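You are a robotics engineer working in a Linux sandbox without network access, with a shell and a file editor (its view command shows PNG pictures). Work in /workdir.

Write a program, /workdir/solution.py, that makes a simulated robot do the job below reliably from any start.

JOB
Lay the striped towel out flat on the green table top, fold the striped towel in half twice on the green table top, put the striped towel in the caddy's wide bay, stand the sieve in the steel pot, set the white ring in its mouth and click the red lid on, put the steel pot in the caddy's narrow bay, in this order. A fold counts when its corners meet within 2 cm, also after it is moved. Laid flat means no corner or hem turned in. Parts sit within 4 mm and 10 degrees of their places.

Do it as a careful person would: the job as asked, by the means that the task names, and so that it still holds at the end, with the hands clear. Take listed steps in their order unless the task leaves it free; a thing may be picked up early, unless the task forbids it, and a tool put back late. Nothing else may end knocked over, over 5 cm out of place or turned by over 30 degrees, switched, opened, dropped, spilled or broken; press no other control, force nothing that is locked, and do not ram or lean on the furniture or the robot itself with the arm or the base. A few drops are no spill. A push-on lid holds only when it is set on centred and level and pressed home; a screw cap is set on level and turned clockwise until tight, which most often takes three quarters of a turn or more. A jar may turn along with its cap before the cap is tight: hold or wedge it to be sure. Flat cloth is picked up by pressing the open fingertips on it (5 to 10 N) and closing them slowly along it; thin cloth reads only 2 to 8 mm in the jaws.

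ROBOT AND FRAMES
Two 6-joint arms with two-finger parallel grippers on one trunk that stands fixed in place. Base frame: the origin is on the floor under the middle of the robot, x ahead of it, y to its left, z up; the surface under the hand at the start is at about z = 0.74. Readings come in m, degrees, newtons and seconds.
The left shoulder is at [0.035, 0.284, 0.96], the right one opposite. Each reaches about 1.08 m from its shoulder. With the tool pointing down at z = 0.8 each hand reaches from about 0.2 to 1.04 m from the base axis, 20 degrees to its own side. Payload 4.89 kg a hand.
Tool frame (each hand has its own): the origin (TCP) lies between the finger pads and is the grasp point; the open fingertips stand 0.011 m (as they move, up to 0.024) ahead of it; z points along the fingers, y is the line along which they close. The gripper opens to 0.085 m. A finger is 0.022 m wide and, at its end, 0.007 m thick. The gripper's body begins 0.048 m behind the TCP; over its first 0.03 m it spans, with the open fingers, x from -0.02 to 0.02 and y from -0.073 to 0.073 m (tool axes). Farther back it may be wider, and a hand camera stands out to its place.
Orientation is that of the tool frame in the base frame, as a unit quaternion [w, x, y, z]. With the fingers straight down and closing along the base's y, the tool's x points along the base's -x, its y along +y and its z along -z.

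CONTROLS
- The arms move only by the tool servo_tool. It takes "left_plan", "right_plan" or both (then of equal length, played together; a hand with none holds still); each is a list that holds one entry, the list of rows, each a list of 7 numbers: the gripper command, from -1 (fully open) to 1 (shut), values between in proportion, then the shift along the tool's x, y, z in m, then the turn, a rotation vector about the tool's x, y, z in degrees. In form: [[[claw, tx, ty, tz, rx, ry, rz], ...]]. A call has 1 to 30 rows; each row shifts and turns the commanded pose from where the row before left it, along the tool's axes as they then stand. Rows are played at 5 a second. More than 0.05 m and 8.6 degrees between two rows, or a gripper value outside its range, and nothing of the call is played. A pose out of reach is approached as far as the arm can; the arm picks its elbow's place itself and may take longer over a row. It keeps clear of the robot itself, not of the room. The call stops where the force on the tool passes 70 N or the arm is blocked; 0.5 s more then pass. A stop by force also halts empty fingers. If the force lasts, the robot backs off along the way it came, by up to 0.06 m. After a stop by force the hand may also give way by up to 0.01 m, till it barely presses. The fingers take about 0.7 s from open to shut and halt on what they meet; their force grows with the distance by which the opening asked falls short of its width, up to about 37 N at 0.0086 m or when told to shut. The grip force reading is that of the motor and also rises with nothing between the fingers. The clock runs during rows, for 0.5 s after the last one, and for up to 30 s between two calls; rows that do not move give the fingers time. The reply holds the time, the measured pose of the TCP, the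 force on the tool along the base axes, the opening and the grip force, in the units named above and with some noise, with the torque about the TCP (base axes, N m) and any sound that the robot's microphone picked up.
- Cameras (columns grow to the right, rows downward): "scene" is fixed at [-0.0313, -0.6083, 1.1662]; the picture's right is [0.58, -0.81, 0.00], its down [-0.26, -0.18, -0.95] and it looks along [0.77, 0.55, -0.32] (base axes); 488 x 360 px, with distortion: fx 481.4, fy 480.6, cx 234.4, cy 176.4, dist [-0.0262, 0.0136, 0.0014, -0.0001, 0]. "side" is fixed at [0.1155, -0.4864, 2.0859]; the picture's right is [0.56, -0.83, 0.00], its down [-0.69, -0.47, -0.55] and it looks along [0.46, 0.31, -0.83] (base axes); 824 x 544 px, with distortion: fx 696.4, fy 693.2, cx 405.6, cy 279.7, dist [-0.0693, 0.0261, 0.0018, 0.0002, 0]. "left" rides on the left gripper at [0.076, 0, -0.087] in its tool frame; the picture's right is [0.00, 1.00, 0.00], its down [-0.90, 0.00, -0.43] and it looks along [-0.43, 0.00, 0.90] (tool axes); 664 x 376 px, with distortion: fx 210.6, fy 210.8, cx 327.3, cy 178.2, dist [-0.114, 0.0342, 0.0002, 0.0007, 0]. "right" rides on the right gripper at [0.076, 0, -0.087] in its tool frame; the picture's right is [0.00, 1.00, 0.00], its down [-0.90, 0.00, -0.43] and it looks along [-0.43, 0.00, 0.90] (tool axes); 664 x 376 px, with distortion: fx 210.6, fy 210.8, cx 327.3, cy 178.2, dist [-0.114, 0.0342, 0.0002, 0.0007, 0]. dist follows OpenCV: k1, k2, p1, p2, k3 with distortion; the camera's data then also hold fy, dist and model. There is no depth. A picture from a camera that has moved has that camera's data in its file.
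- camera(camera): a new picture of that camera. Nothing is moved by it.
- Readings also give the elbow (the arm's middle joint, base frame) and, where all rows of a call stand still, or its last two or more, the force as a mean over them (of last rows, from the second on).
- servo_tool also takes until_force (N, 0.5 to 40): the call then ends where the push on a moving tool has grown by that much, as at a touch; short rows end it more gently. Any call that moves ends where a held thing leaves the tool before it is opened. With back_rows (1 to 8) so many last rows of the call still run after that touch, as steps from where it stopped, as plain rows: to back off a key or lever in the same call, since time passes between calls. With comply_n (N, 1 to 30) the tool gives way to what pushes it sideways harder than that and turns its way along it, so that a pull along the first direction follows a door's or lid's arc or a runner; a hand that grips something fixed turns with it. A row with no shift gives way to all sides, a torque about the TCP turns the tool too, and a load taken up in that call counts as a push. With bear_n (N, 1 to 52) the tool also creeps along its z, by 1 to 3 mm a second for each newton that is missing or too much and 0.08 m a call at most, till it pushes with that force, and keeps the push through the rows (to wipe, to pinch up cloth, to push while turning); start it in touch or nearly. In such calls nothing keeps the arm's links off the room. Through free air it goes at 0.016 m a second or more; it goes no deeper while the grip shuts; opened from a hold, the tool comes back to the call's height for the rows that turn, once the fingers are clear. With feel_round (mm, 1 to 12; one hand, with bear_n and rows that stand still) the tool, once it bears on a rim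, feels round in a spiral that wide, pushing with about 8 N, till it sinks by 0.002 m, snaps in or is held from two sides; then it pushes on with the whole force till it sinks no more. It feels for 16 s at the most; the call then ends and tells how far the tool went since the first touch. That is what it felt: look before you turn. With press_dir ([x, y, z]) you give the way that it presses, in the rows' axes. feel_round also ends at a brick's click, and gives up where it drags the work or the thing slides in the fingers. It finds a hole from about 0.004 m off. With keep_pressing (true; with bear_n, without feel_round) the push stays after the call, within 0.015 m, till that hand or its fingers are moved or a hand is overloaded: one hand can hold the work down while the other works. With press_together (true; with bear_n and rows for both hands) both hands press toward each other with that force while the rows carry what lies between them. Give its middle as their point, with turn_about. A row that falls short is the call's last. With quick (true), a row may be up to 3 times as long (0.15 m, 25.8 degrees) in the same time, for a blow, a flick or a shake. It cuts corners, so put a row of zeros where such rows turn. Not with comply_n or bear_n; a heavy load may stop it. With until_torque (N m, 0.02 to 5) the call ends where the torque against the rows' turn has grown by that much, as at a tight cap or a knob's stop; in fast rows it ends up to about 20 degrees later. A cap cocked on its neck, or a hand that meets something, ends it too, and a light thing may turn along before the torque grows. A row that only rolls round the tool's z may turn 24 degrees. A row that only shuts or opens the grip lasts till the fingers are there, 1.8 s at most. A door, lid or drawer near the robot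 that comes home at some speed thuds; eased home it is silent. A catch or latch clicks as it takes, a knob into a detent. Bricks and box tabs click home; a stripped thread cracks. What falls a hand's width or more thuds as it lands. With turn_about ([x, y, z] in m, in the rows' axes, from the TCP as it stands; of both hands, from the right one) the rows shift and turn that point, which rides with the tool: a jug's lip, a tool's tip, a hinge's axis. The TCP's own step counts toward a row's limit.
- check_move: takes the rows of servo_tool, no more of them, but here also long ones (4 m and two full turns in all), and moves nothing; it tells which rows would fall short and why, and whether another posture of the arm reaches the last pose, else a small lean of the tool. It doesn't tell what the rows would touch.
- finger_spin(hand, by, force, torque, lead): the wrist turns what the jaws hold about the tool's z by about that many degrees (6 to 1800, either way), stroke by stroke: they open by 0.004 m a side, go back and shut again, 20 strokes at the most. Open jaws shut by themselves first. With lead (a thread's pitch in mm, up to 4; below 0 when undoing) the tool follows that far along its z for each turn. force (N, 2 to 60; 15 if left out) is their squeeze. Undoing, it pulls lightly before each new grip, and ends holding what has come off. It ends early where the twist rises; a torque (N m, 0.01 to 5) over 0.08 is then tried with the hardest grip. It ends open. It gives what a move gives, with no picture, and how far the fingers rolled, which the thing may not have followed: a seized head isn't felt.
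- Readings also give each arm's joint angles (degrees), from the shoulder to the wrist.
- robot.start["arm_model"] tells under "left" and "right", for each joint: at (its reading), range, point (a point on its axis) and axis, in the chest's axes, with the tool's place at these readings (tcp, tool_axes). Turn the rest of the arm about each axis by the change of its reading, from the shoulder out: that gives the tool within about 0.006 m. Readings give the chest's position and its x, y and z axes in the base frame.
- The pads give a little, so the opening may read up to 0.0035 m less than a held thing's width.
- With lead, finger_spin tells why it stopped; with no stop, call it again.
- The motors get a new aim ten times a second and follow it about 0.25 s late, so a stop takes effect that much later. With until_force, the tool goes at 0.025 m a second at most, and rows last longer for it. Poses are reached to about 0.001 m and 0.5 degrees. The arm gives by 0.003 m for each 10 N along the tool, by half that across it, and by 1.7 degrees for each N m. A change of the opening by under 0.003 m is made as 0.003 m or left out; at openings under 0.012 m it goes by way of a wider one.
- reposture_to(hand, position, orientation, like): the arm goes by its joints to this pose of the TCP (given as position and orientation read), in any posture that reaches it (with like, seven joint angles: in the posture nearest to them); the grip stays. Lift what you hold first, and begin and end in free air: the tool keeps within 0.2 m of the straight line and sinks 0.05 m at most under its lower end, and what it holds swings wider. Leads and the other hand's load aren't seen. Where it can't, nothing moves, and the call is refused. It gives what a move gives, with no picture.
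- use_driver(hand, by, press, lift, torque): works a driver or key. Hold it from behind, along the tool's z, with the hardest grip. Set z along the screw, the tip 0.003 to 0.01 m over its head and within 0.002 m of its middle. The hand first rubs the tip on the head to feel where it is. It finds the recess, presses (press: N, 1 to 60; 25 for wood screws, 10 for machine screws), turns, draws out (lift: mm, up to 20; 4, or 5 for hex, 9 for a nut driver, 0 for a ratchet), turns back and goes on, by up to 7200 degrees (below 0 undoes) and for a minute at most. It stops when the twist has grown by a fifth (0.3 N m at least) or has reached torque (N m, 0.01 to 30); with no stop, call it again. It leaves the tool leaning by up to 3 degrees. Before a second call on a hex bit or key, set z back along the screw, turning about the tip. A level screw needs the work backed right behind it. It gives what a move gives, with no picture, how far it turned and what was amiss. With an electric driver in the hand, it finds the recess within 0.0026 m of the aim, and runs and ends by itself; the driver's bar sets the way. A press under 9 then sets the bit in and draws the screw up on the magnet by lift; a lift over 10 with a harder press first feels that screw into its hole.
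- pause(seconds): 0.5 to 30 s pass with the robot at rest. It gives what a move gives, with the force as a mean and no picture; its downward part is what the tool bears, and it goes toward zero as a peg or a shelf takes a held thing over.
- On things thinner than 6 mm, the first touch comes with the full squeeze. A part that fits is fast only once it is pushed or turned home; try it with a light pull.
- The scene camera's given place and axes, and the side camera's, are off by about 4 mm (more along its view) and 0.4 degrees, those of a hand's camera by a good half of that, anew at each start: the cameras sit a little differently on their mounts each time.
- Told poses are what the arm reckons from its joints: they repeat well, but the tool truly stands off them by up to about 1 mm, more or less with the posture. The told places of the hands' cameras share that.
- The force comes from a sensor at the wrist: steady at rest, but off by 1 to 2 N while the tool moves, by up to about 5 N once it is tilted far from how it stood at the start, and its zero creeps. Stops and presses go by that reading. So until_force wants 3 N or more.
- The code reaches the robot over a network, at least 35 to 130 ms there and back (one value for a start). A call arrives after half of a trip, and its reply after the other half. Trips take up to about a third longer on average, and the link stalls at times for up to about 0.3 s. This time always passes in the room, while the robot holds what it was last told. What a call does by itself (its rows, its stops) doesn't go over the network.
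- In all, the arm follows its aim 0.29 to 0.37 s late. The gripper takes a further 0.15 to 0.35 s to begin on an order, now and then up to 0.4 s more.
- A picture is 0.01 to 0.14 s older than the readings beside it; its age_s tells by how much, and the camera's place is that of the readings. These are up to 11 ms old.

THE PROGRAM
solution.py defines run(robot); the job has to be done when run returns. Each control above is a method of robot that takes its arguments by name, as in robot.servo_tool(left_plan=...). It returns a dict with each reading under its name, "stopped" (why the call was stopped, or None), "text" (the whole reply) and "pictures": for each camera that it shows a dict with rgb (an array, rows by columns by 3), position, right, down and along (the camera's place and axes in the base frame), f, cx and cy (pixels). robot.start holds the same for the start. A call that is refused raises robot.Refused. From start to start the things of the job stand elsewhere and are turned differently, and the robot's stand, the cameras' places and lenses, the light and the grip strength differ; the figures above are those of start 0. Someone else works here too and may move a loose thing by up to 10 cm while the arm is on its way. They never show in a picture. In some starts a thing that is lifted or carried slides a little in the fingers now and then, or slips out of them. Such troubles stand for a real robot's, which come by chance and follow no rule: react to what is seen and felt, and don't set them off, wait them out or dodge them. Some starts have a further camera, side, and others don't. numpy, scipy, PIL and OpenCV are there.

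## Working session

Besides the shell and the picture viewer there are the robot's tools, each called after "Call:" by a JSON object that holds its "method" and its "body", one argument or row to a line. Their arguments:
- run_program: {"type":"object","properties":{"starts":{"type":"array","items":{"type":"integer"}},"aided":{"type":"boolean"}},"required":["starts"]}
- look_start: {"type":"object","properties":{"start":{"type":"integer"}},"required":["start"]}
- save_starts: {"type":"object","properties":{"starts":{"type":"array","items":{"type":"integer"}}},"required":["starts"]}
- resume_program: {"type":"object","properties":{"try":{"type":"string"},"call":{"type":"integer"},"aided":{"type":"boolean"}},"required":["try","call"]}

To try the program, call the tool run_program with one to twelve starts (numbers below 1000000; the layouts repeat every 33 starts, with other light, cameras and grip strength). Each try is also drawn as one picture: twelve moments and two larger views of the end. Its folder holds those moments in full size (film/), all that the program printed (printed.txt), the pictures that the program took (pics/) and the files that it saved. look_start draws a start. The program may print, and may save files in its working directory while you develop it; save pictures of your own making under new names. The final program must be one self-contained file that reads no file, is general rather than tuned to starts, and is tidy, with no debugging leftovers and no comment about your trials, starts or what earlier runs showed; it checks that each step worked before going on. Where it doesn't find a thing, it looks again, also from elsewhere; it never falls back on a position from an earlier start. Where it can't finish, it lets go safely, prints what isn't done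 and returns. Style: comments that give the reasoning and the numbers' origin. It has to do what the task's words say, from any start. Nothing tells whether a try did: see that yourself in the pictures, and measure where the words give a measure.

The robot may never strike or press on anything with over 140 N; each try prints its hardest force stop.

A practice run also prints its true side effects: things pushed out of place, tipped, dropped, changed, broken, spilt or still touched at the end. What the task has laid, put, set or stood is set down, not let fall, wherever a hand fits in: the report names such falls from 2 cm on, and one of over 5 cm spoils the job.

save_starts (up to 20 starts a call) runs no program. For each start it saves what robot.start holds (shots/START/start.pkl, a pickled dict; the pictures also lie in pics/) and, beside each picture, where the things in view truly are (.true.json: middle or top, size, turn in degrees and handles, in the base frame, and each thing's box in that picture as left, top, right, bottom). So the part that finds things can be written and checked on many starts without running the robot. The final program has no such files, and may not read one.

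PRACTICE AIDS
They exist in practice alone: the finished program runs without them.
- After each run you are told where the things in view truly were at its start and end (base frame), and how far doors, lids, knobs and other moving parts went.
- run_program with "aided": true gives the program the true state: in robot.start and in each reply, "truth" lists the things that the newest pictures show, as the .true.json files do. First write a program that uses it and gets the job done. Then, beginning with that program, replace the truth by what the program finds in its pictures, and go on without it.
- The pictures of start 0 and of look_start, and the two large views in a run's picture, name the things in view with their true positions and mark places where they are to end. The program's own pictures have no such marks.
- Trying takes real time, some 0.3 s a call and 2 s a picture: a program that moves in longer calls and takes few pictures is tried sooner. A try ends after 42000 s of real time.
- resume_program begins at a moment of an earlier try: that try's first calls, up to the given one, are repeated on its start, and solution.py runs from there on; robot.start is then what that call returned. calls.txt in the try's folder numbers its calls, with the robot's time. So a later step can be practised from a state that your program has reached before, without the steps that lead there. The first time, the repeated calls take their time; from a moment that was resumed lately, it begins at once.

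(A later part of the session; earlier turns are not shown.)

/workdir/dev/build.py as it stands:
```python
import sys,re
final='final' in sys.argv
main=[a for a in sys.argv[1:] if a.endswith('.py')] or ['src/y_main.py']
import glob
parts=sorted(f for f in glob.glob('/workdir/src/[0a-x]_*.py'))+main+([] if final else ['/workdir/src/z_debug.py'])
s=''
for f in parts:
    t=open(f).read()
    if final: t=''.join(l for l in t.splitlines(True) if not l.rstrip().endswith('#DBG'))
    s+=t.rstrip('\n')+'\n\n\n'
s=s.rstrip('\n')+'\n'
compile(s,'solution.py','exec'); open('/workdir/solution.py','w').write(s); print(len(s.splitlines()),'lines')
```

```bash
cd /workdir && cat src/d_towel.py
```

```text
# ----------------------------------------------------------------------------------------------
# Handling the towel
# ----------------------------------------------------------------------------------------------

INSET = 0.018       # from the corner along the hem, so that the 22 mm finger is wholly on the cloth
LAYER = 0.002       # the towel's thickness
OVERHANG = {1: 0.019, 2: 0.0205, 4: 0.0235}     # over the table's edge, by layers; 0.04 would hang straight down
GAP = 0.005         # between the table's edge and the fingertips that take the overhang
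ABOVE = 0.012       # the fingertips' height over the cloth when they let a hem go
AHEAD = np.array([1.0, 0.0])
PARKED = {"left": To((0.6, 0.42, 1.02), DOWN, OPEN), "right": To((0.62, -0.25, 1.02), DOWN, OPEN)}


def tip_pose(xy, height, axes, opening=0.0):
    """The pose at which the fingertips' middle is over xy, and their lowest edge `height` over the table."""
    below = 0.011 * abs(axes[2, 0]) + (opening / 2 + 0.007) * abs(axes[2, 1])
    return at(xy, TABLE_Z + height + below) - tip_length(opening) * axes[:, 2], axes


def table_lean(hand, places, yaw):
    """The least lean about the closing line that brings the fingertips to the places, or None. A lean
    that lowers the hand's camera is kept to 22 degrees, which leaves it 7 cm up, clear of the caddy."""
    for lean in sorted(range(-44, 23, 2), key=abs):
        if all(reaches(hand, *tip_pose(xy, 0.01, hand_axes(yaw, lean))) for xy in places):
            return lean
    return None


def low_pose(hand, xy, height, yaw, opening=0.0):
    """Fingertips level, `height` over xy, and as upright as the reach allows."""
    p, axes = tip_pose(xy, height, hand_axes(yaw, table_lean(hand, [xy], yaw) or 0))
    return tip_pose(xy, height, within_reach(hand, p, axes), opening)


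def hem_pose(hand, xy, height, lean, pointing, side):
    """For holding a hem by its faces: the fingers lean toward `pointing` (at 90 degrees they are level)
    and close in that same upright plane. `side` puts the camera on the right (1) or on the left (-1).
    A lean back toward the robot is given up as far as the reach demands."""
    while True:
        axes = hand_axes(bearing(pointing) + 90 * side, lean, bearing(pointing))
        p = at(xy, TABLE_Z + height) - tip_length(0) * axes[:, 2]
        if lean >= 30 or reaches(hand, p, axes):
            return p, within_reach(hand, p, axes)
        lean += 1


class Hold:
    """Where a hand takes a near hem by its faces: `inset` in from the right (side 1) or left (-1) corner."""

    def __init__(self, hand, side, inset):
        self.hand, self.side, self.inset = hand, side, inset


class Pinch:
    """A place to pinch cloth. The inner finger comes down at `anchor` and stays there, so that the
    rest of the towel isn't pulled; the other comes down further along `outward` and sweeps in."""

    def __init__(self, hand, anchor, outward, opening, slack=45):
        self.hand, self.anchor, self.opening = hand, np.asarray(anchor, float), opening
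        # Of the two yaws that close along `outward`, first the one with the camera away from the other hand.
        ahead = radial(hand, anchor) + (20 if hand == "right" else -20)
        square = ahead + wrap(bearing(outward) - 90 - ahead, 180)
        away = square + wrap(radial(hand, anchor) - square, 180)
        # Where reach is short, the closing line is turned so that the lean is away from the shoulder.
        yaws = [square + np.sign(away - square) * min(given, abs(away - square)) for given in range(0, slack + 1, 5)]
        for self.yaw in [y for yaw in yaws for y in (yaw, yaw - 180 * np.sign(yaw - ahead)) if abs(y - ahead) < 160]:
            side = heading(self.yaw + 90)
            self.outward = side if side @ outward > 0 else -side
            self.lean = table_lean(hand, [self.anchor, self.anchor + self.outward * opening / 2], self.yaw)
            if self.lean is not None:
                break

    def possible(self):
        return self.lean is not None

    def ready(self, dip=0):
        """The pose with the open fingertips just over the cloth; `dip` lowers the outer one."""
        axes = turn(at(across(self.outward), 0), dip) @ hand_axes(self.yaw, self.lean)
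        return tip_pose(self.anchor + self.outward * self.opening / 2, 0.005, axes, self.opening)


def hem_pinch(hand, place, outward, bite):
    """A pinch that takes `bite` of the hem at `place`; the outer finger starts just off the cloth."""
    return Pinch(hand, place - bite * outward, outward, bite + 0.006)


def hem_pinches(ends, bite=0.034):
    """Pinches for both hands at the left and the right end of a long hem."""
    left, right = ends
    along = unit(left.xy - right.xy)
    outward = -across(along) * np.sign(across(along) @ (left.short + right.short))
    return [hem_pinch(h, c.xy - s * along * (INSET if c.score else INSET + 0.005), outward, bite)
            for h, c, s in zip(HANDS, ends, (1, -1))]


def corner_pinch(hand, corner):
    """A pinch that straddles a corner 2.2 cm in from its tip, where it is as wide as the jaws."""
    centre, side = corner.xy + 0.022 * corner.inward, across(corner.inward)
    side = side * np.sign(side @ heading(radial(hand, centre)))
    pinch = Pinch(hand, centre, side, 0.044, slack=90)
    pinch.anchor = centre - pinch.outward * pinch.opening / 2
    return pinch


LONG_HEM = [Hold("left", -1, INSET), Hold("right", 1, INSET)]


def facing(hand, yaw, direction, wanted):
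    """The yaw that turns a direction in the held cloth as wanted, as far as the wrist comfortably goes."""
    ahead = 20 if hand == "right" else -10
    return ahead + np.clip(wrap(yaw + bearing(wanted) - bearing(direction) - ahead), -125, 125)


class TowelJob:
    def __init__(self, arms):
        self.arms = arms
        self.front = self.right = self.left = None      # the free part of the table
        self.middle = None                              # where the towel is laid out

    def travel(self, ways):
        """Moves empty hands; those that are low first rise over the tallest thing on the table."""
        clear = TABLE_Z + 0.13
        now = {h: self.arms.aim[h][0] for h in ways}
        if any(p[2] < clear - 0.01 for p in now.values()):
            ways = {h: [To(at(now[h], max(now[h][2], clear)))] + way for h, way in ways.items()}
        return self.arms.move(ways, quick=True)

    # ---- looking

    def view(self, near, hand="left", height=1.05, park=True, layers=1):
        """A map from above. It is clear of the fingers from 0.19 behind `near` to 0.18 ahead of it."""
        ways = {h: [PARKED[h]] for h in HANDS if h != hand and park}
        self.travel({hand: [To(*view_pose(hand, near, height), OPEN), To()], **ways})
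        return Map(self.arms.picture(hand), TABLE_Z + layers * LAYER)

    def look(self, near, height=1.05, layers=1):
        """The towel as seen from above, from higher up or elsewhere if it isn't wholly in view."""
        lookouts = [(0.8, 0.25), (0.9, 0.1), (0.78, -0.05)]
        for attempt in range(5):
            towel = Towel(self.view(near, height=height + 0.03 * attempt, layers=layers))
            dbg_towel(towel)  #DBG
            if towel.found and (towel.whole or attempt >= 3):
                return towel
            if towel.found:
                near = (towel.rim.min(0) + towel.rim.max(0)) / 2
                near[0] = min(near[0] - 0.02 * attempt, 0.92)
            elif lookouts:
                near = lookouts.pop(0)
        raise Trouble("the towel wasn't found on the table")

    def survey(self):
        """Finds the towel, the table's front edge and the free stretch between the other things."""
        seen = [Towel(Map(self.arms.robot.start["pictures"][h])) for h in HANDS]
        near = max((t for t in seen if t.found), key=lambda t: t.area, default=None)
        near = np.array([0.85, 0.2]) if near is None else near.centre
        towel = self.look(np.array([min(near[0] - 0.06, 0.86), near[1]]))
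        things = towel.view.xy[np.any(blobs(towel.obstacles, 0.0004 / towel.view.cell ** 2), 0)]
        self.front = self.view((0.78, towel.centre[1]), height=1.0, layers=0).front_edge(towel.centre[1])
        ys = things[(things[:, 0] > self.front + 0.02) & (things[:, 0] < self.front + 0.4), 1]
        self.right = max(ys[ys < towel.centre[1]], default=towel.centre[1] - 0.3)
        self.left = min(ys[ys > towel.centre[1]], default=towel.centre[1] + 0.3)
        # The right hand is the one short of reach, so the towel goes only 6 cm clear of that side.
        self.middle = np.array([self.front + 0.035 + TOWEL_SHORT / 2, self.right + 0.065 + TOWEL_LONG / 2])
        log('survey', self.front, self.right, self.left, self.middle)  #DBG
        return towel

    # ---- taking hold and letting go

    def hover(self, *pinches):
        ways = {}
        for pinch in pinches:
            p, axes = pinch.ready()
            ways[pinch.hand] = [To(p - 0.05 * axes[:, 2] + 0.015 * UP, axes, pinch.opening), To()]
        return self.travel(ways)

    def pinch(self, *pinches, dip=0):
        """From hovering, presses the open fingertips on the cloth and closes them along it. True if
        every hand then holds cloth; if not, all have let go."""
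        arms, down, shut = self.arms, {}, {}
        for pinch in pinches:
            p, axes = pinch.ready(dip)
            down[pinch.hand] = [To(p + 0.012 * UP, axes, rows=2), To(p)]
            p = p - 0.004 * UP
            sweep = pinch.opening / 2 * at(pinch.outward, np.sin(np.radians(dip)))
            # The gripper follows about a row later than the arm, so it is sent off a row earlier.
            shut[pinch.hand] = [To(p), To(), To(opening=0.8 * pinch.opening), To(p - 0.8 * sweep, opening=0, rows=4),
                                To(p - sweep), To(rows=2)]
        hands = list(down)
        if arms.move(down):
            arms.move(shut, bear_n=7)
            if any(arms.width(h) > 0.012 for h in hands):
                arms.pause()
            if self.holding(*hands):
                return True
        arms.move({h: [To(arms.aim[h][0] + 0.012 * UP), To(opening=0.04), To(),
                       To(arms.aim[h][0] + 0.06 * UP, rows=2)] for h in hands})
        return False

    def holding(self, *hands):
        """Cloth reads 2 to 8 mm in the jaws (a small loop less), empty jaws 0."""
        return all(0.0005 < self.arms.width(h) < 0.02 and self.arms.opening[h] == 0 for h in hands)

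    def let_go(self, outward, length):
        """Opens a little and draws the jaws outward, so that the inner finger lays the held end over."""
        ways = {}
        for hand, direction in outward.items():
            p = self.arms.aim[hand][0] + length * at(direction, 0)
            ways[hand] = [To(opening=0.022), To(), To(p, rows=4), To(p + 0.05 * UP, rows=2)]
        self.arms.move(ways)

    # ---- spreading

    def yaw(self, hand):
        return tilt_and_yaw(hand, *self.arms.aim[hand])[1]

    def trail(self, hand, yaw):
        """Lifts the towel till it hangs free from one hand, then lowers it toward that hand's side, so
        that its lowest corners trail behind. True if the hand still holds it."""
        arms, side = self.arms, 1 if hand == "left" else -1
        x, y = self.front + 0.14, self.right + 0.11 if hand == "left" else self.left - 0.16
        top = np.hypot(TOWEL_LONG, TOWEL_SHORT) + 0.04
        now = arms.aim[hand][0]
        way = [To(at(now, max(now[2], TABLE_Z + 0.2)))]
        for shift, height in ((0, top), (0.1, top - 0.08), (0.24, top - 0.2), (0.42, top - 0.36)):
            way.append(To(*carry_pose(hand, (x, y + side * shift, TABLE_Z + height), yaw), rows=4))
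        arms.move({hand: way})
        return self.holding(hand)

    def put_down(self, trailing=False):
        """With one hand or none left on the towel, it is laid along the table and let go."""
        arms = self.arms
        held = [h for h in HANDS if self.holding(h)]
        held = held[:1]
        self.travel({h: [To(opening=0.04), PARKED[h]] for h in HANDS if h not in held})
        for hand in held:
            if trailing or self.trail(hand, np.clip(self.yaw(hand), -90, 90)):
                xy = np.array([self.front + 0.14, np.clip(arms.aim[hand][0][1], self.right + 0.1, self.left - 0.1)])
                arms.move({hand: [To(*low_pose(hand, xy, 0.04, self.yaw(hand)), rows=4)]})
                self.let_go({hand: AHEAD}, 0.0)

    def hang_and_trail(self, corner):
        """Lifts the towel by one corner and trails it. The right hand takes a corner of the trailing
        end, the one on the same long hem if it shows, and both lay the towel out."""
        arms = self.arms
        first = corner_pinch("left", corner)
        if not (self.hover(first) and self.pinch(first)):
            return
        yaw = facing("left", first.yaw, corner.inward, (0, -1))
        if not self.trail("left", yaw):
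            return self.put_down()
        end = Towel(self.view((self.front + 0.17, self.right + 0.19), "right", 1.0, park=False))
        dbg_towel(end)  #DBG
        if not end.found:
            return self.put_down(trailing=True)
        held = arms.aim["left"][0][:2]
        tip = end.tip(end.rim[end.rim[:, 1].argmin()])
        corners = [c for c in end.corners() if c.score > 0.4 and c.xy[1] < tip.xy[1] + 0.14]
        on_hem = [c for c in corners if c.xy[1] > tip.xy[1] + 0.035 and unit(held - c.xy) @ c.long > 0.8]
        choice = on_hem + [c for c in corners if c.xy[1] < tip.xy[1] + 0.035] + [tip]
        # The hands keep 22 cm apart, and both fingers have to come down on the table.
        pinches = [corner_pinch("right", c) for c in choice if c.xy[1] < held[1] - 0.22 and c.xy[0] > self.front + 0.01]
        second = next((p for p in pinches if p.possible()), None)
        log('trail', [(c.xy.round(3).tolist(), round(float(c.score), 2)) for c in choice], 'on_hem', len(on_hem), second and (second.yaw, second.lean))  #DBG
        if not (second and self.hover(second) and self.pinch(second) and self.holding("left")):
            return self.put_down(trailing=True)
        self.lay({"left": yaw, "right": second.yaw}, min(dist(arms.aim["left"][0], arms.aim["right"][0]) - 0.03, 0.42))

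    def lay(self, yaws, span, bite=0.034, stretch=True):
        """Lifts the towel clear with both hands, pulls it taut between them, lets it hang in front of
        the table and draws it back on over the edge, which combs out what has curled in."""
        arms, end = self.arms, self.middle[0] + TOWEL_SHORT / 2 - bite - 0.45 * ABOVE

        def both(x, height, rows=1):
            places = {h: np.array([x, self.middle[1] + s * span / 2]) for h, s in zip(HANDS, (1, -1))}
            return {h: To(*low_pose(h, places[h], height, yaws[h]), rows=rows) for h in HANDS}

        def play(*stations, **options):
            return arms.move({h: [s[h] for s in stations] for h in HANDS}, **options)

        rise = {h: To(arms.aim[h][0] + max(0, TABLE_Z + 0.12 - arms.aim[h][0][2]) * UP) for h in HANDS}
< truncated lines 281-317 >
... = 90 - bearing(left.xy - right.xy)
            self.lay({p.hand: p.yaw + swing for p in pinches}, dist(pinches[0].anchor, pinches[1].anchor), stretch=not clean)

    def in_lane(self, left, right):
        """Whether hands at these two places keep clear of the other things on the table."""
        return self.right + 0.015 < right[1] and left[1] < self.left - 0.015

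    def spread(self, towel):
        """Lays the towel out from a long hem until it is flat. Where none shows, or where that has
        stopped helping, it is hung by a corner and laid out afresh."""
        patience = 4
        for _ in range(VAR['rounds']):
            if towel.flat():
                return towel
            corners, before = towel.corners(), towel.area
            hems = [e for e in towel.long_hems(corners) if all(p.possible() for p in hem_pinches(e))]
            if hems and patience > 0:
                self.lay_by_hem(hems[0])
                towel = self.look(self.middle)
                patience -= 1 if towel.area > min(before + 0.008, 0.88 * TOWEL_LONG * TOWEL_SHORT) else 2
            else:
                corners = [c for c in corners + towel.tips() if c.xy[0] > self.front + 0.02 and corner_pinch("left", c).possible()]
                if not corners:
                    raise Trouble("the towel lies out of reach")
                log('hang', corners[0].xy, corners[0].score)  #DBG
                self.hang_and_trail(corners[0])
                towel, patience = self.look(self.middle), 4
        if not towel.flat():
            raise Trouble("the towel doesn't lie flat")
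        return towel

    # ---- taking a hem by its faces. A pinch leaves a crease that stands up by 2 cm; this leaves none.

    def over(self, starts, layers, opening=0.0):
        """Brings the fingertips 5 cm over {hand: (xy, yaw)}."""
        return self.travel({h: [To(*low_pose(h, xy, layers * LAYER + 0.05, yaw, opening), opening), To()]
                            for h, (xy, yaw) in starts.items()})

    def slide(self, paths, layers):
        """Presses the fingertips on the cloth and slides it along {hand: [(xy, yaw), ...]}. The pads
        grip it better than the layers grip each other, and those better than the table."""
        arms = self.arms

        def station(hand, place, height, rows):
            return To(*low_pose(hand, place[0], layers * LAYER + height, place[1], arms.opening[hand]), rows=rows)

        arms.move({h: [station(h, path[0], 0.015, 2), station(h, path[0], 0.003, 1)] for h, path in paths.items()})
        arms.move({h: [station(h, path[0], -0.002, 1), To(rows=2)] + [station(h, p, -0.002, 3) for p in path[1:]] + [To()]
                   for h, path in paths.items()}, bear_n=4)
        arms.move({h: [To(arms.aim[h][0] + 0.015 * UP), To(arms.aim[h][0] + 0.06 * UP)] for h in paths})

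    def take_at_edge(self, holds, corners, depth, layers):
        """Draws the near hem a little over the table's edge and takes it by its faces; `depth` leads
        from that hem to the far one. Gives the fingertips' places; [] if a grip was bad, None if a
        corner wasn't where it had been seen."""
        arms, inward, along = self.arms, unit(depth), across(unit(depth))
        yaws = [bearing(inward) + 90 * k.side for k in holds]
        # A single hand pulls on the middle of the folded towel's width, so as not to turn it.
        presses = [0.045 * inward + k.side * (0.025 if len(holds) > 1 else TOWEL_SHORT / 4) * along for k in holds]
        self.over({k.hand: (c + p, yaw) for k, c, p, yaw in zip(holds, corners, presses, yaws)}, layers)
        pictures = [arms.picture(k.hand) for k in holds]
        seen = [corner_near(picture, c, -inward - k.side * along, TABLE_Z + layers * LAYER, self.front)
                for picture, k, c in zip(pictures, holds, corners)]
        if any(s is None or dist(s, c) > 0.02 for s, c in zip(seen, corners)):
            return None
        # Each hand goes by the edge as its own camera sees it.
        fronts = [edge_near(picture, self.front, s[1] - 0.03 * k.side) for picture, k, s in zip(pictures, holds, seen)]
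        self.front = float(np.mean(fronts))
        grips = [s + k.side * k.inset * along for k, s in zip(holds, seen)]
        if len(holds) > 1:
            swing, y = -bearing(inward), (grips[0][1] + grips[1][1]) / 2
            goals = [np.array([x - OVERHANG[layers], y - k.side * dist(*grips) / 2]) for k, x in zip(holds, fronts)]
        else:
            # Askew, one side of the finger comes nearer to the edge than its middle.
            x = fronts[0] - OVERHANG[layers] - 0.011 * abs(inward[1])
            swing, goals = 0, [grips[0] + (x - grips[0][0]) / inward[0] * inward]
        spin = turn(UP, swing)[:2, :2]
        paths = {k.hand: [(s + p, yaw), (goal + spin @ (s + p - grip), yaw + swing)]
                 for k, s, p, yaw, grip, goal in zip(holds, seen, presses, yaws, grips, goals)}
        self.slide(paths, layers)
        inward = spin @ inward
        places = [goal + (OVERHANG[layers] - GAP) * inward for goal in goals]
        log('edge', fronts, [p.round(4).tolist() for p in places], bearing(inward))  #DBG
        if self.scoop(holds, places, inward, layers):
            return places
        # Pushed, cloth buckles, so it is pulled back on to the table by its far end.
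        far = (dist(depth, 0) - 0.09) * inward
        paths = {h: [(path[-1][0] + far + k * inward, path[-1][1]) for k in (0, 0.045)] for h, path in paths.items()}
        self.over({h: path[0] for h, path in paths.items()}, layers)
        self.slide(paths, layers)
        return []

    def scoop(self, holds, places, inward, layers):
        """An overhanging hem droops by up to 45 degrees and doesn't slide on the pads. So the lower
        finger goes in under it, lifts it level, and stays there while the other comes down on it."""
        arms, wide = self.arms, 0.055 + 0.005 * layers
        near, under, shut, away = {}, {}, {}, {}
        for k, place in zip(holds, places):
            lean = next(a for a in range(90, 0, -2) if wrist_pitch(k.hand, *hem_pose(k.hand, place - 0.03 * inward, 0, a, inward, k.side)) < 268)

            def lower_finger(back, height, opening, rows, asked=None):
                p, axes = hem_pose(k.hand, place - back * inward, height, lean, inward, k.side)
                p = p + opening / 2 * axes[:, 1] * np.sign(axes[2, 1]) + (tip_length(0) - tip_length(opening)) * axes[:, 2]
                return To(p, axes, opening if asked is None else asked, rows)

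            high = To(*hem_pose(k.hand, place - 0.04 * inward, 0.08, 35, inward, k.side), wide)
            # The top is 25 mm thick; any lower, the fingertip could hook under it.
            near[k.hand] = [high, lower_finger(0.028, -0.023, wide, 2), To()]
            under[k.hand] = [lower_finger(-0.002, -0.023, wide, 3), To(), lower_finger(0, 0.001, wide, 4)]
            # The gripper follows some two rows later than the arm, so it is sent off as much earlier.
            shut[k.hand] = [To(opening=2 / 3 * wide, rows=2), lower_finger(0, 0.001, wide / 3, 4, 0), lower_finger(0, layers * LAYER / 2, 0, 2), To()]
            away[k.hand] = [To(opening=wide), To(at(place - 0.06 * inward, TABLE_Z + 0.01), rows=3), high]
            log('   lean', k.hand, lean)  #DBG
        arms.move(near, quick=True)
        if arms.move(under):
            dbg_pics(arms, list(under))  #DBG
            arms.move(shut)
            dbg_pics(arms, list(under))  #DBG
            # A hem that has rolled up in the jaws reads 9 mm or more.
            if any(arms.width(h) > 0.0075 for h in shut):
                arms.pause()
            if self.holding(*shut) and all(arms.width(h) < 0.0065 + 0.0005 * layers for h in shut):
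                return True
        arms.move(away)
        return False

    @staticmethod
    def lift(hold, place, inward, height, ahead=0.0):
        """The way up from the edge. The fingers keep in line with the cloth, which hangs as a chain does."""
        return [To(*hem_pose(hold.hand, place + ahead * h / height * inward, h, lean, inward, hold.side), rows=3)
                for h, lean in ((0.03, 48), (0.075, 28), (height, 12))]

    def set_down(self, hands, outward, rise):
        """Opens and draws the jaws off a hem that is held just over its place."""
        arms, way = self.arms, 0.028 * unit(at(outward, rise))
        arms.move({h: [To(opening=0.02), To(), To(arms.aim[h][0] + way, rows=4), To(arms.aim[h][0] + way + 0.05 * UP, rows=2)]
                   for h in hands})

    # ---- folding

    def fold(self, towel, holds, layers):
        """Folds the near end of the towel onto its far end. True if it was carried through."""
        arms, level = self.arms, TABLE_Z + layers * LAYER
        near_right, near_left, far_left, far_right = towel.frame()
        depth = (far_left + far_right - near_left - near_right) / 2
        inward, half = unit(depth), dist(depth, 0) / 2
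        places = self.take_at_edge(holds, [near_right if k.side > 0 else near_left for k in holds], depth, layers)
        if not places:
            return False
        inward = AHEAD if len(holds) > 1 else inward
        along, hands = across(inward), [k.hand for k in holds]
        # Lifting the hem by half the length draws the far end in, so the crease comes 3 cm from the edge.
        bite = OVERHANG[layers] - GAP
        free, above = half - bite, VAR['above']
        # The curve that the cloth hangs in when it is let go puts the hem a third of its height further.
        short = bite + 0.33 * above

        def station(k, xy, height, lean, rows):
            return To(*hem_pose(k.hand, xy, 2 * layers * LAYER + height, lean, inward, k.side), rows=rows)

        ways = {}
        for k, p in zip(holds, places):
            crease = p + (0.03 + GAP) * inward
            ways[k.hand] = self.lift(k, p, inward, 1.08 * half) + [
                station(k, crease + 0.25 * free * inward, 0.93 * free, -5, 3),
                station(k, crease + 0.55 * free * inward, 0.68 * free, -20, 3),
                station(k, crease + (free - 0.04) * inward, 0.055, -30, 3), To()]
        if not (arms.move(ways) and self.holding(*hands)):
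            self.set_down(hands, inward, VAR['rise'])
            return False
        ways = {}
        for k, p in zip(holds, places):
            guess = p + (0.03 + GAP + half) * inward - k.side * k.inset * along
            corner = corner_near(arms.picture(k.hand), guess, inward - k.side * along, level, self.front)
            end = (guess if corner is None else corner) + k.side * k.inset * along - short * inward
            ways[k.hand] = [station(k, end - 0.01 * inward, above + 0.02, -30, 3), station(k, end, above, -30, 3), To()]
            log('release', k.hand, end, np.degrees(np.arcsin(ways[k.hand][1].axes[0, 2])))  #DBG
        arms.move(ways)
        dbg_pics(arms, hands)  #DBG
        self.set_down(hands, inward, VAR['rise'])
        dbg_pics(arms, hands)  #DBG
        return True

    def turn_strip(self, towel):
        """Turns the once folded towel under both hands, so that its right end comes to the table's edge."""
        near_right, near_left, far_left, far_right = towel.frame()
        length = (near_left + far_left - near_right - far_right) / 2
        start, span = (near_right + far_right) / 2 + 0.045 * unit(length), dist(length, 0) - 0.08
        # The left arm has to pass the right wrist. In the arm model that leaves 6 cm at least if the
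        # strip ends at this y, 8 degrees askew, and each hand presses 2.2 cm to its own side.
        y, askew, aside = np.clip(0.17, self.right + 0.1, self.left - 0.15), 8, 0.022
        paths = {"left": [], "right": []}
        for part in np.linspace(0, 1, 6):
            angle = bearing(length) + part * (askew - bearing(length))
            along = heading(angle)
            # The end's near corner slides along just behind the edge.
            x = self.front + 0.01 + along @ [0.045, TOWEL_SHORT / 4]
            xy = start + [min(1, 2 * part), part] * (np.array([x, y]) - start)
            paths["right"].append((xy - aside * across(along), angle))
            paths["left"].append((xy + span * along + aside * across(along), angle))
        self.over({h: path[0] for h, path in paths.items()}, 2, 0.05)
        self.slide(paths, 2)
        return np.array([self.front + 0.2, y + 0.02])

    # ---- putting away

    def turn_packet(self, towel, by):
        """Turns the folded towel under the right hand's open fingertips, to lie `by` degrees from straight ahead."""
        near_right, near_left, far_left, far_right = frame = towel.frame()
        centre, askew = frame.mean(0), bearing(far_left + far_right - near_left - near_right)
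        goal = np.array([self.front + 0.035 + TOWEL_LONG / 4, centre[1]])
        path = [(centre, askew + 90)] + [(goal, yaw) for yaw in np.linspace(askew + 90, by + 90, 2 + abs(by) // 50)[1:]]
        self.over({"right": path[0]}, 4, 0.07)
        self.slide({"right": path}, 4)
        return goal

    def stow(self, towel, caddy):
        arms = self.arms
        near_right, near_left, far_left, far_right = towel.frame()
        depth = (far_left + far_right - near_left - near_right) / 2
        inward, length, width = unit(depth), dist(depth, 0), dist(near_left + far_left, near_right + far_right) / 2
        hold = Hold("right", 1, width / 2 + VAR['off'])
        self.travel({"left": [PARKED["left"]]})
        places = self.take_at_edge([hold], [near_right], depth, 4)
        if not places:
            return False
        along = across(caddy.narrow_side)
        along = along * np.sign(along[0])
        hang, floor = length - OVERHANG[4] + GAP, CADDY_FLOOR + 2 * LAYER
        landing = caddy.wide_bay + (length / 2 - 0.004) * along + VAR['off'] * across(along)

        def station(back, height, lean, rows):
            return To(*hem_pose("right", landing - back * along, height, lean, along, 1), rows=rows)

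        # The lowest end is carried 9 cm high, over the tallest of the parts.
        way = self.lift(hold, places[0], inward, hang + 0.02, ahead=0.1)
        way.append(To(*hem_pose("right", places[0] + 0.14 * inward, hang + 0.09, 5, inward, 1), rows=3))
        way += [station(-0.075 if VAR['comb'] else 0, hang + 0.09, 5, 14), To(rows=2)]
        arms.move({"right": way})
        dbg_pics(arms, ["scene", "right"])  #DBG
        if VAR['comb']:
            way = [station(-0.075, hang + 0.008, 5, 4), station(0, hang - 0.015, 10, 5), station(0.07, hang - 0.07, 15, 4)]
        else:
            way = [station(0, hang + 0.015, 5, 4), station(0.035, hang - 0.01, 10, 4), station(0.08, hang - 0.05, 15, 3)]
        above = VAR['above']
        arms.move({"right": way + [station(hang - 0.055, 0.07, 25, 3), station(hang - 0.33 * above, floor + LAYER + above, 30, 4), To()]})
        dbg_pics(arms, ["right"])  #DBG
        self.set_down(["right"], -along, 1.0)
        dbg_pics(arms, ["right"])  #DBG
        return True
```

```bash
cd /workdir && sed -n 275,320p src/d_towel.py; python3 dev/build.py dev/e6.py; echo 0 > /tmp/ctr; python3 -c "import ast;ast.parse(open('solution.py').read())"
```

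```text
            return {h: To(*low_pose(h, places[h], height, yaws[h]), rows=rows) for h in HANDS}

        def play(*stations, **options):
            return arms.move({h: [s[h] for s in stations] for h in HANDS}, **options)

        rise = {h: To(arms.aim[h][0] + max(0, TABLE_Z + 0.12 - arms.aim[h][0][2]) * UP) for h in HANDS}
        if not (play(rise, both(self.front + 0.1, 0.3, 5)) and self.holding(*HANDS)):
            return self.put_down()
        if stretch:
            span = 0.45
            play(both(self.front + 0.1, 0.3), until_force=3)
            # A hem gives about 4 mm for each newton; all but a little of that is handed back.
            pull = (arms.force("right")[1] - arms.force("left")[1]) / 2
            tips = [arms.aim[h][0] + tip_length(0) * arms.aim[h][1][:, 2] for h in HANDS]
            span = tips[0][1] - tips[1][1] - 0.004 * max(0, pull - 0.7)
            log('span', span, pull)  #DBG
        if not self.holding(*HANDS):
            return self.put_down()
        # Held closer together than a long hem's ends, it would hang too deep to come back on in full.
        out = [both(self.front - 0.07, 0.26), both(self.front - 0.06, 0.1, 4)] if span > 0.32 else [both(self.front + 0.05, 0.42)]
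        back = [both(end - 0.11, 0.09, 7), both(end - 0.04, 0.04, 3), both(end, ABOVE, 3)]
        if not (play(*out, *back) and self.holding(*HANDS)):
            return self.put_down()
        self.let_go({h: AHEAD for h in HANDS}, bite + 0.45 * ABOVE)

    def lay_by_hem(self, ends):
        """Takes the two ends of a long hem and lays the towel out from it."""
        left, right = ends
        # Two clean corners a full hem apart need no stretching.
        clean = min(c.score for c in ends) > 0.45 and dist(left.xy, right.xy) > TOWEL_LONG - 0.005
        inward = unit(left.short + right.short)
        if clean and inward[0] > 0.95 and self.in_lane(left.xy, right.xy):
            log('hem', 'faces', [(c.xy.round(3).tolist(), round(float(c.score), 2)) for c in ends])  #DBG
            places = self.take_at_edge(LONG_HEM, [left.xy, right.xy], TOWEL_SHORT * inward, 1)
            if places:
                self.arms.move({k.hand: self.lift(k, p, AHEAD, 0.2) for k, p in zip(LONG_HEM, places)})
                self.lay({"left": -90, "right": 90}, dist(*places), OVERHANG[1] - GAP, stretch=False)
            if places is not None:
                return
        pinches = hem_pinches(ends)
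        log('hem', clean, [(c.xy.round(3).tolist(), round(float(c.score), 2)) for c in ends], [(round(p.yaw), p.lean) for p in pinches])  #DBG
        if all(p.possible() for p in pinches) and self.hover(*pinches) and self.pinch(*pinches):
            swing = 90 - bearing(left.xy - right.xy)
            self.lay({p.hand: p.yaw + swing for p in pinches}, dist(pinches[0].anchor, pinches[1].anchor), stretch=not clean)

    def in_lane(self, left, right):
1658 lines
```

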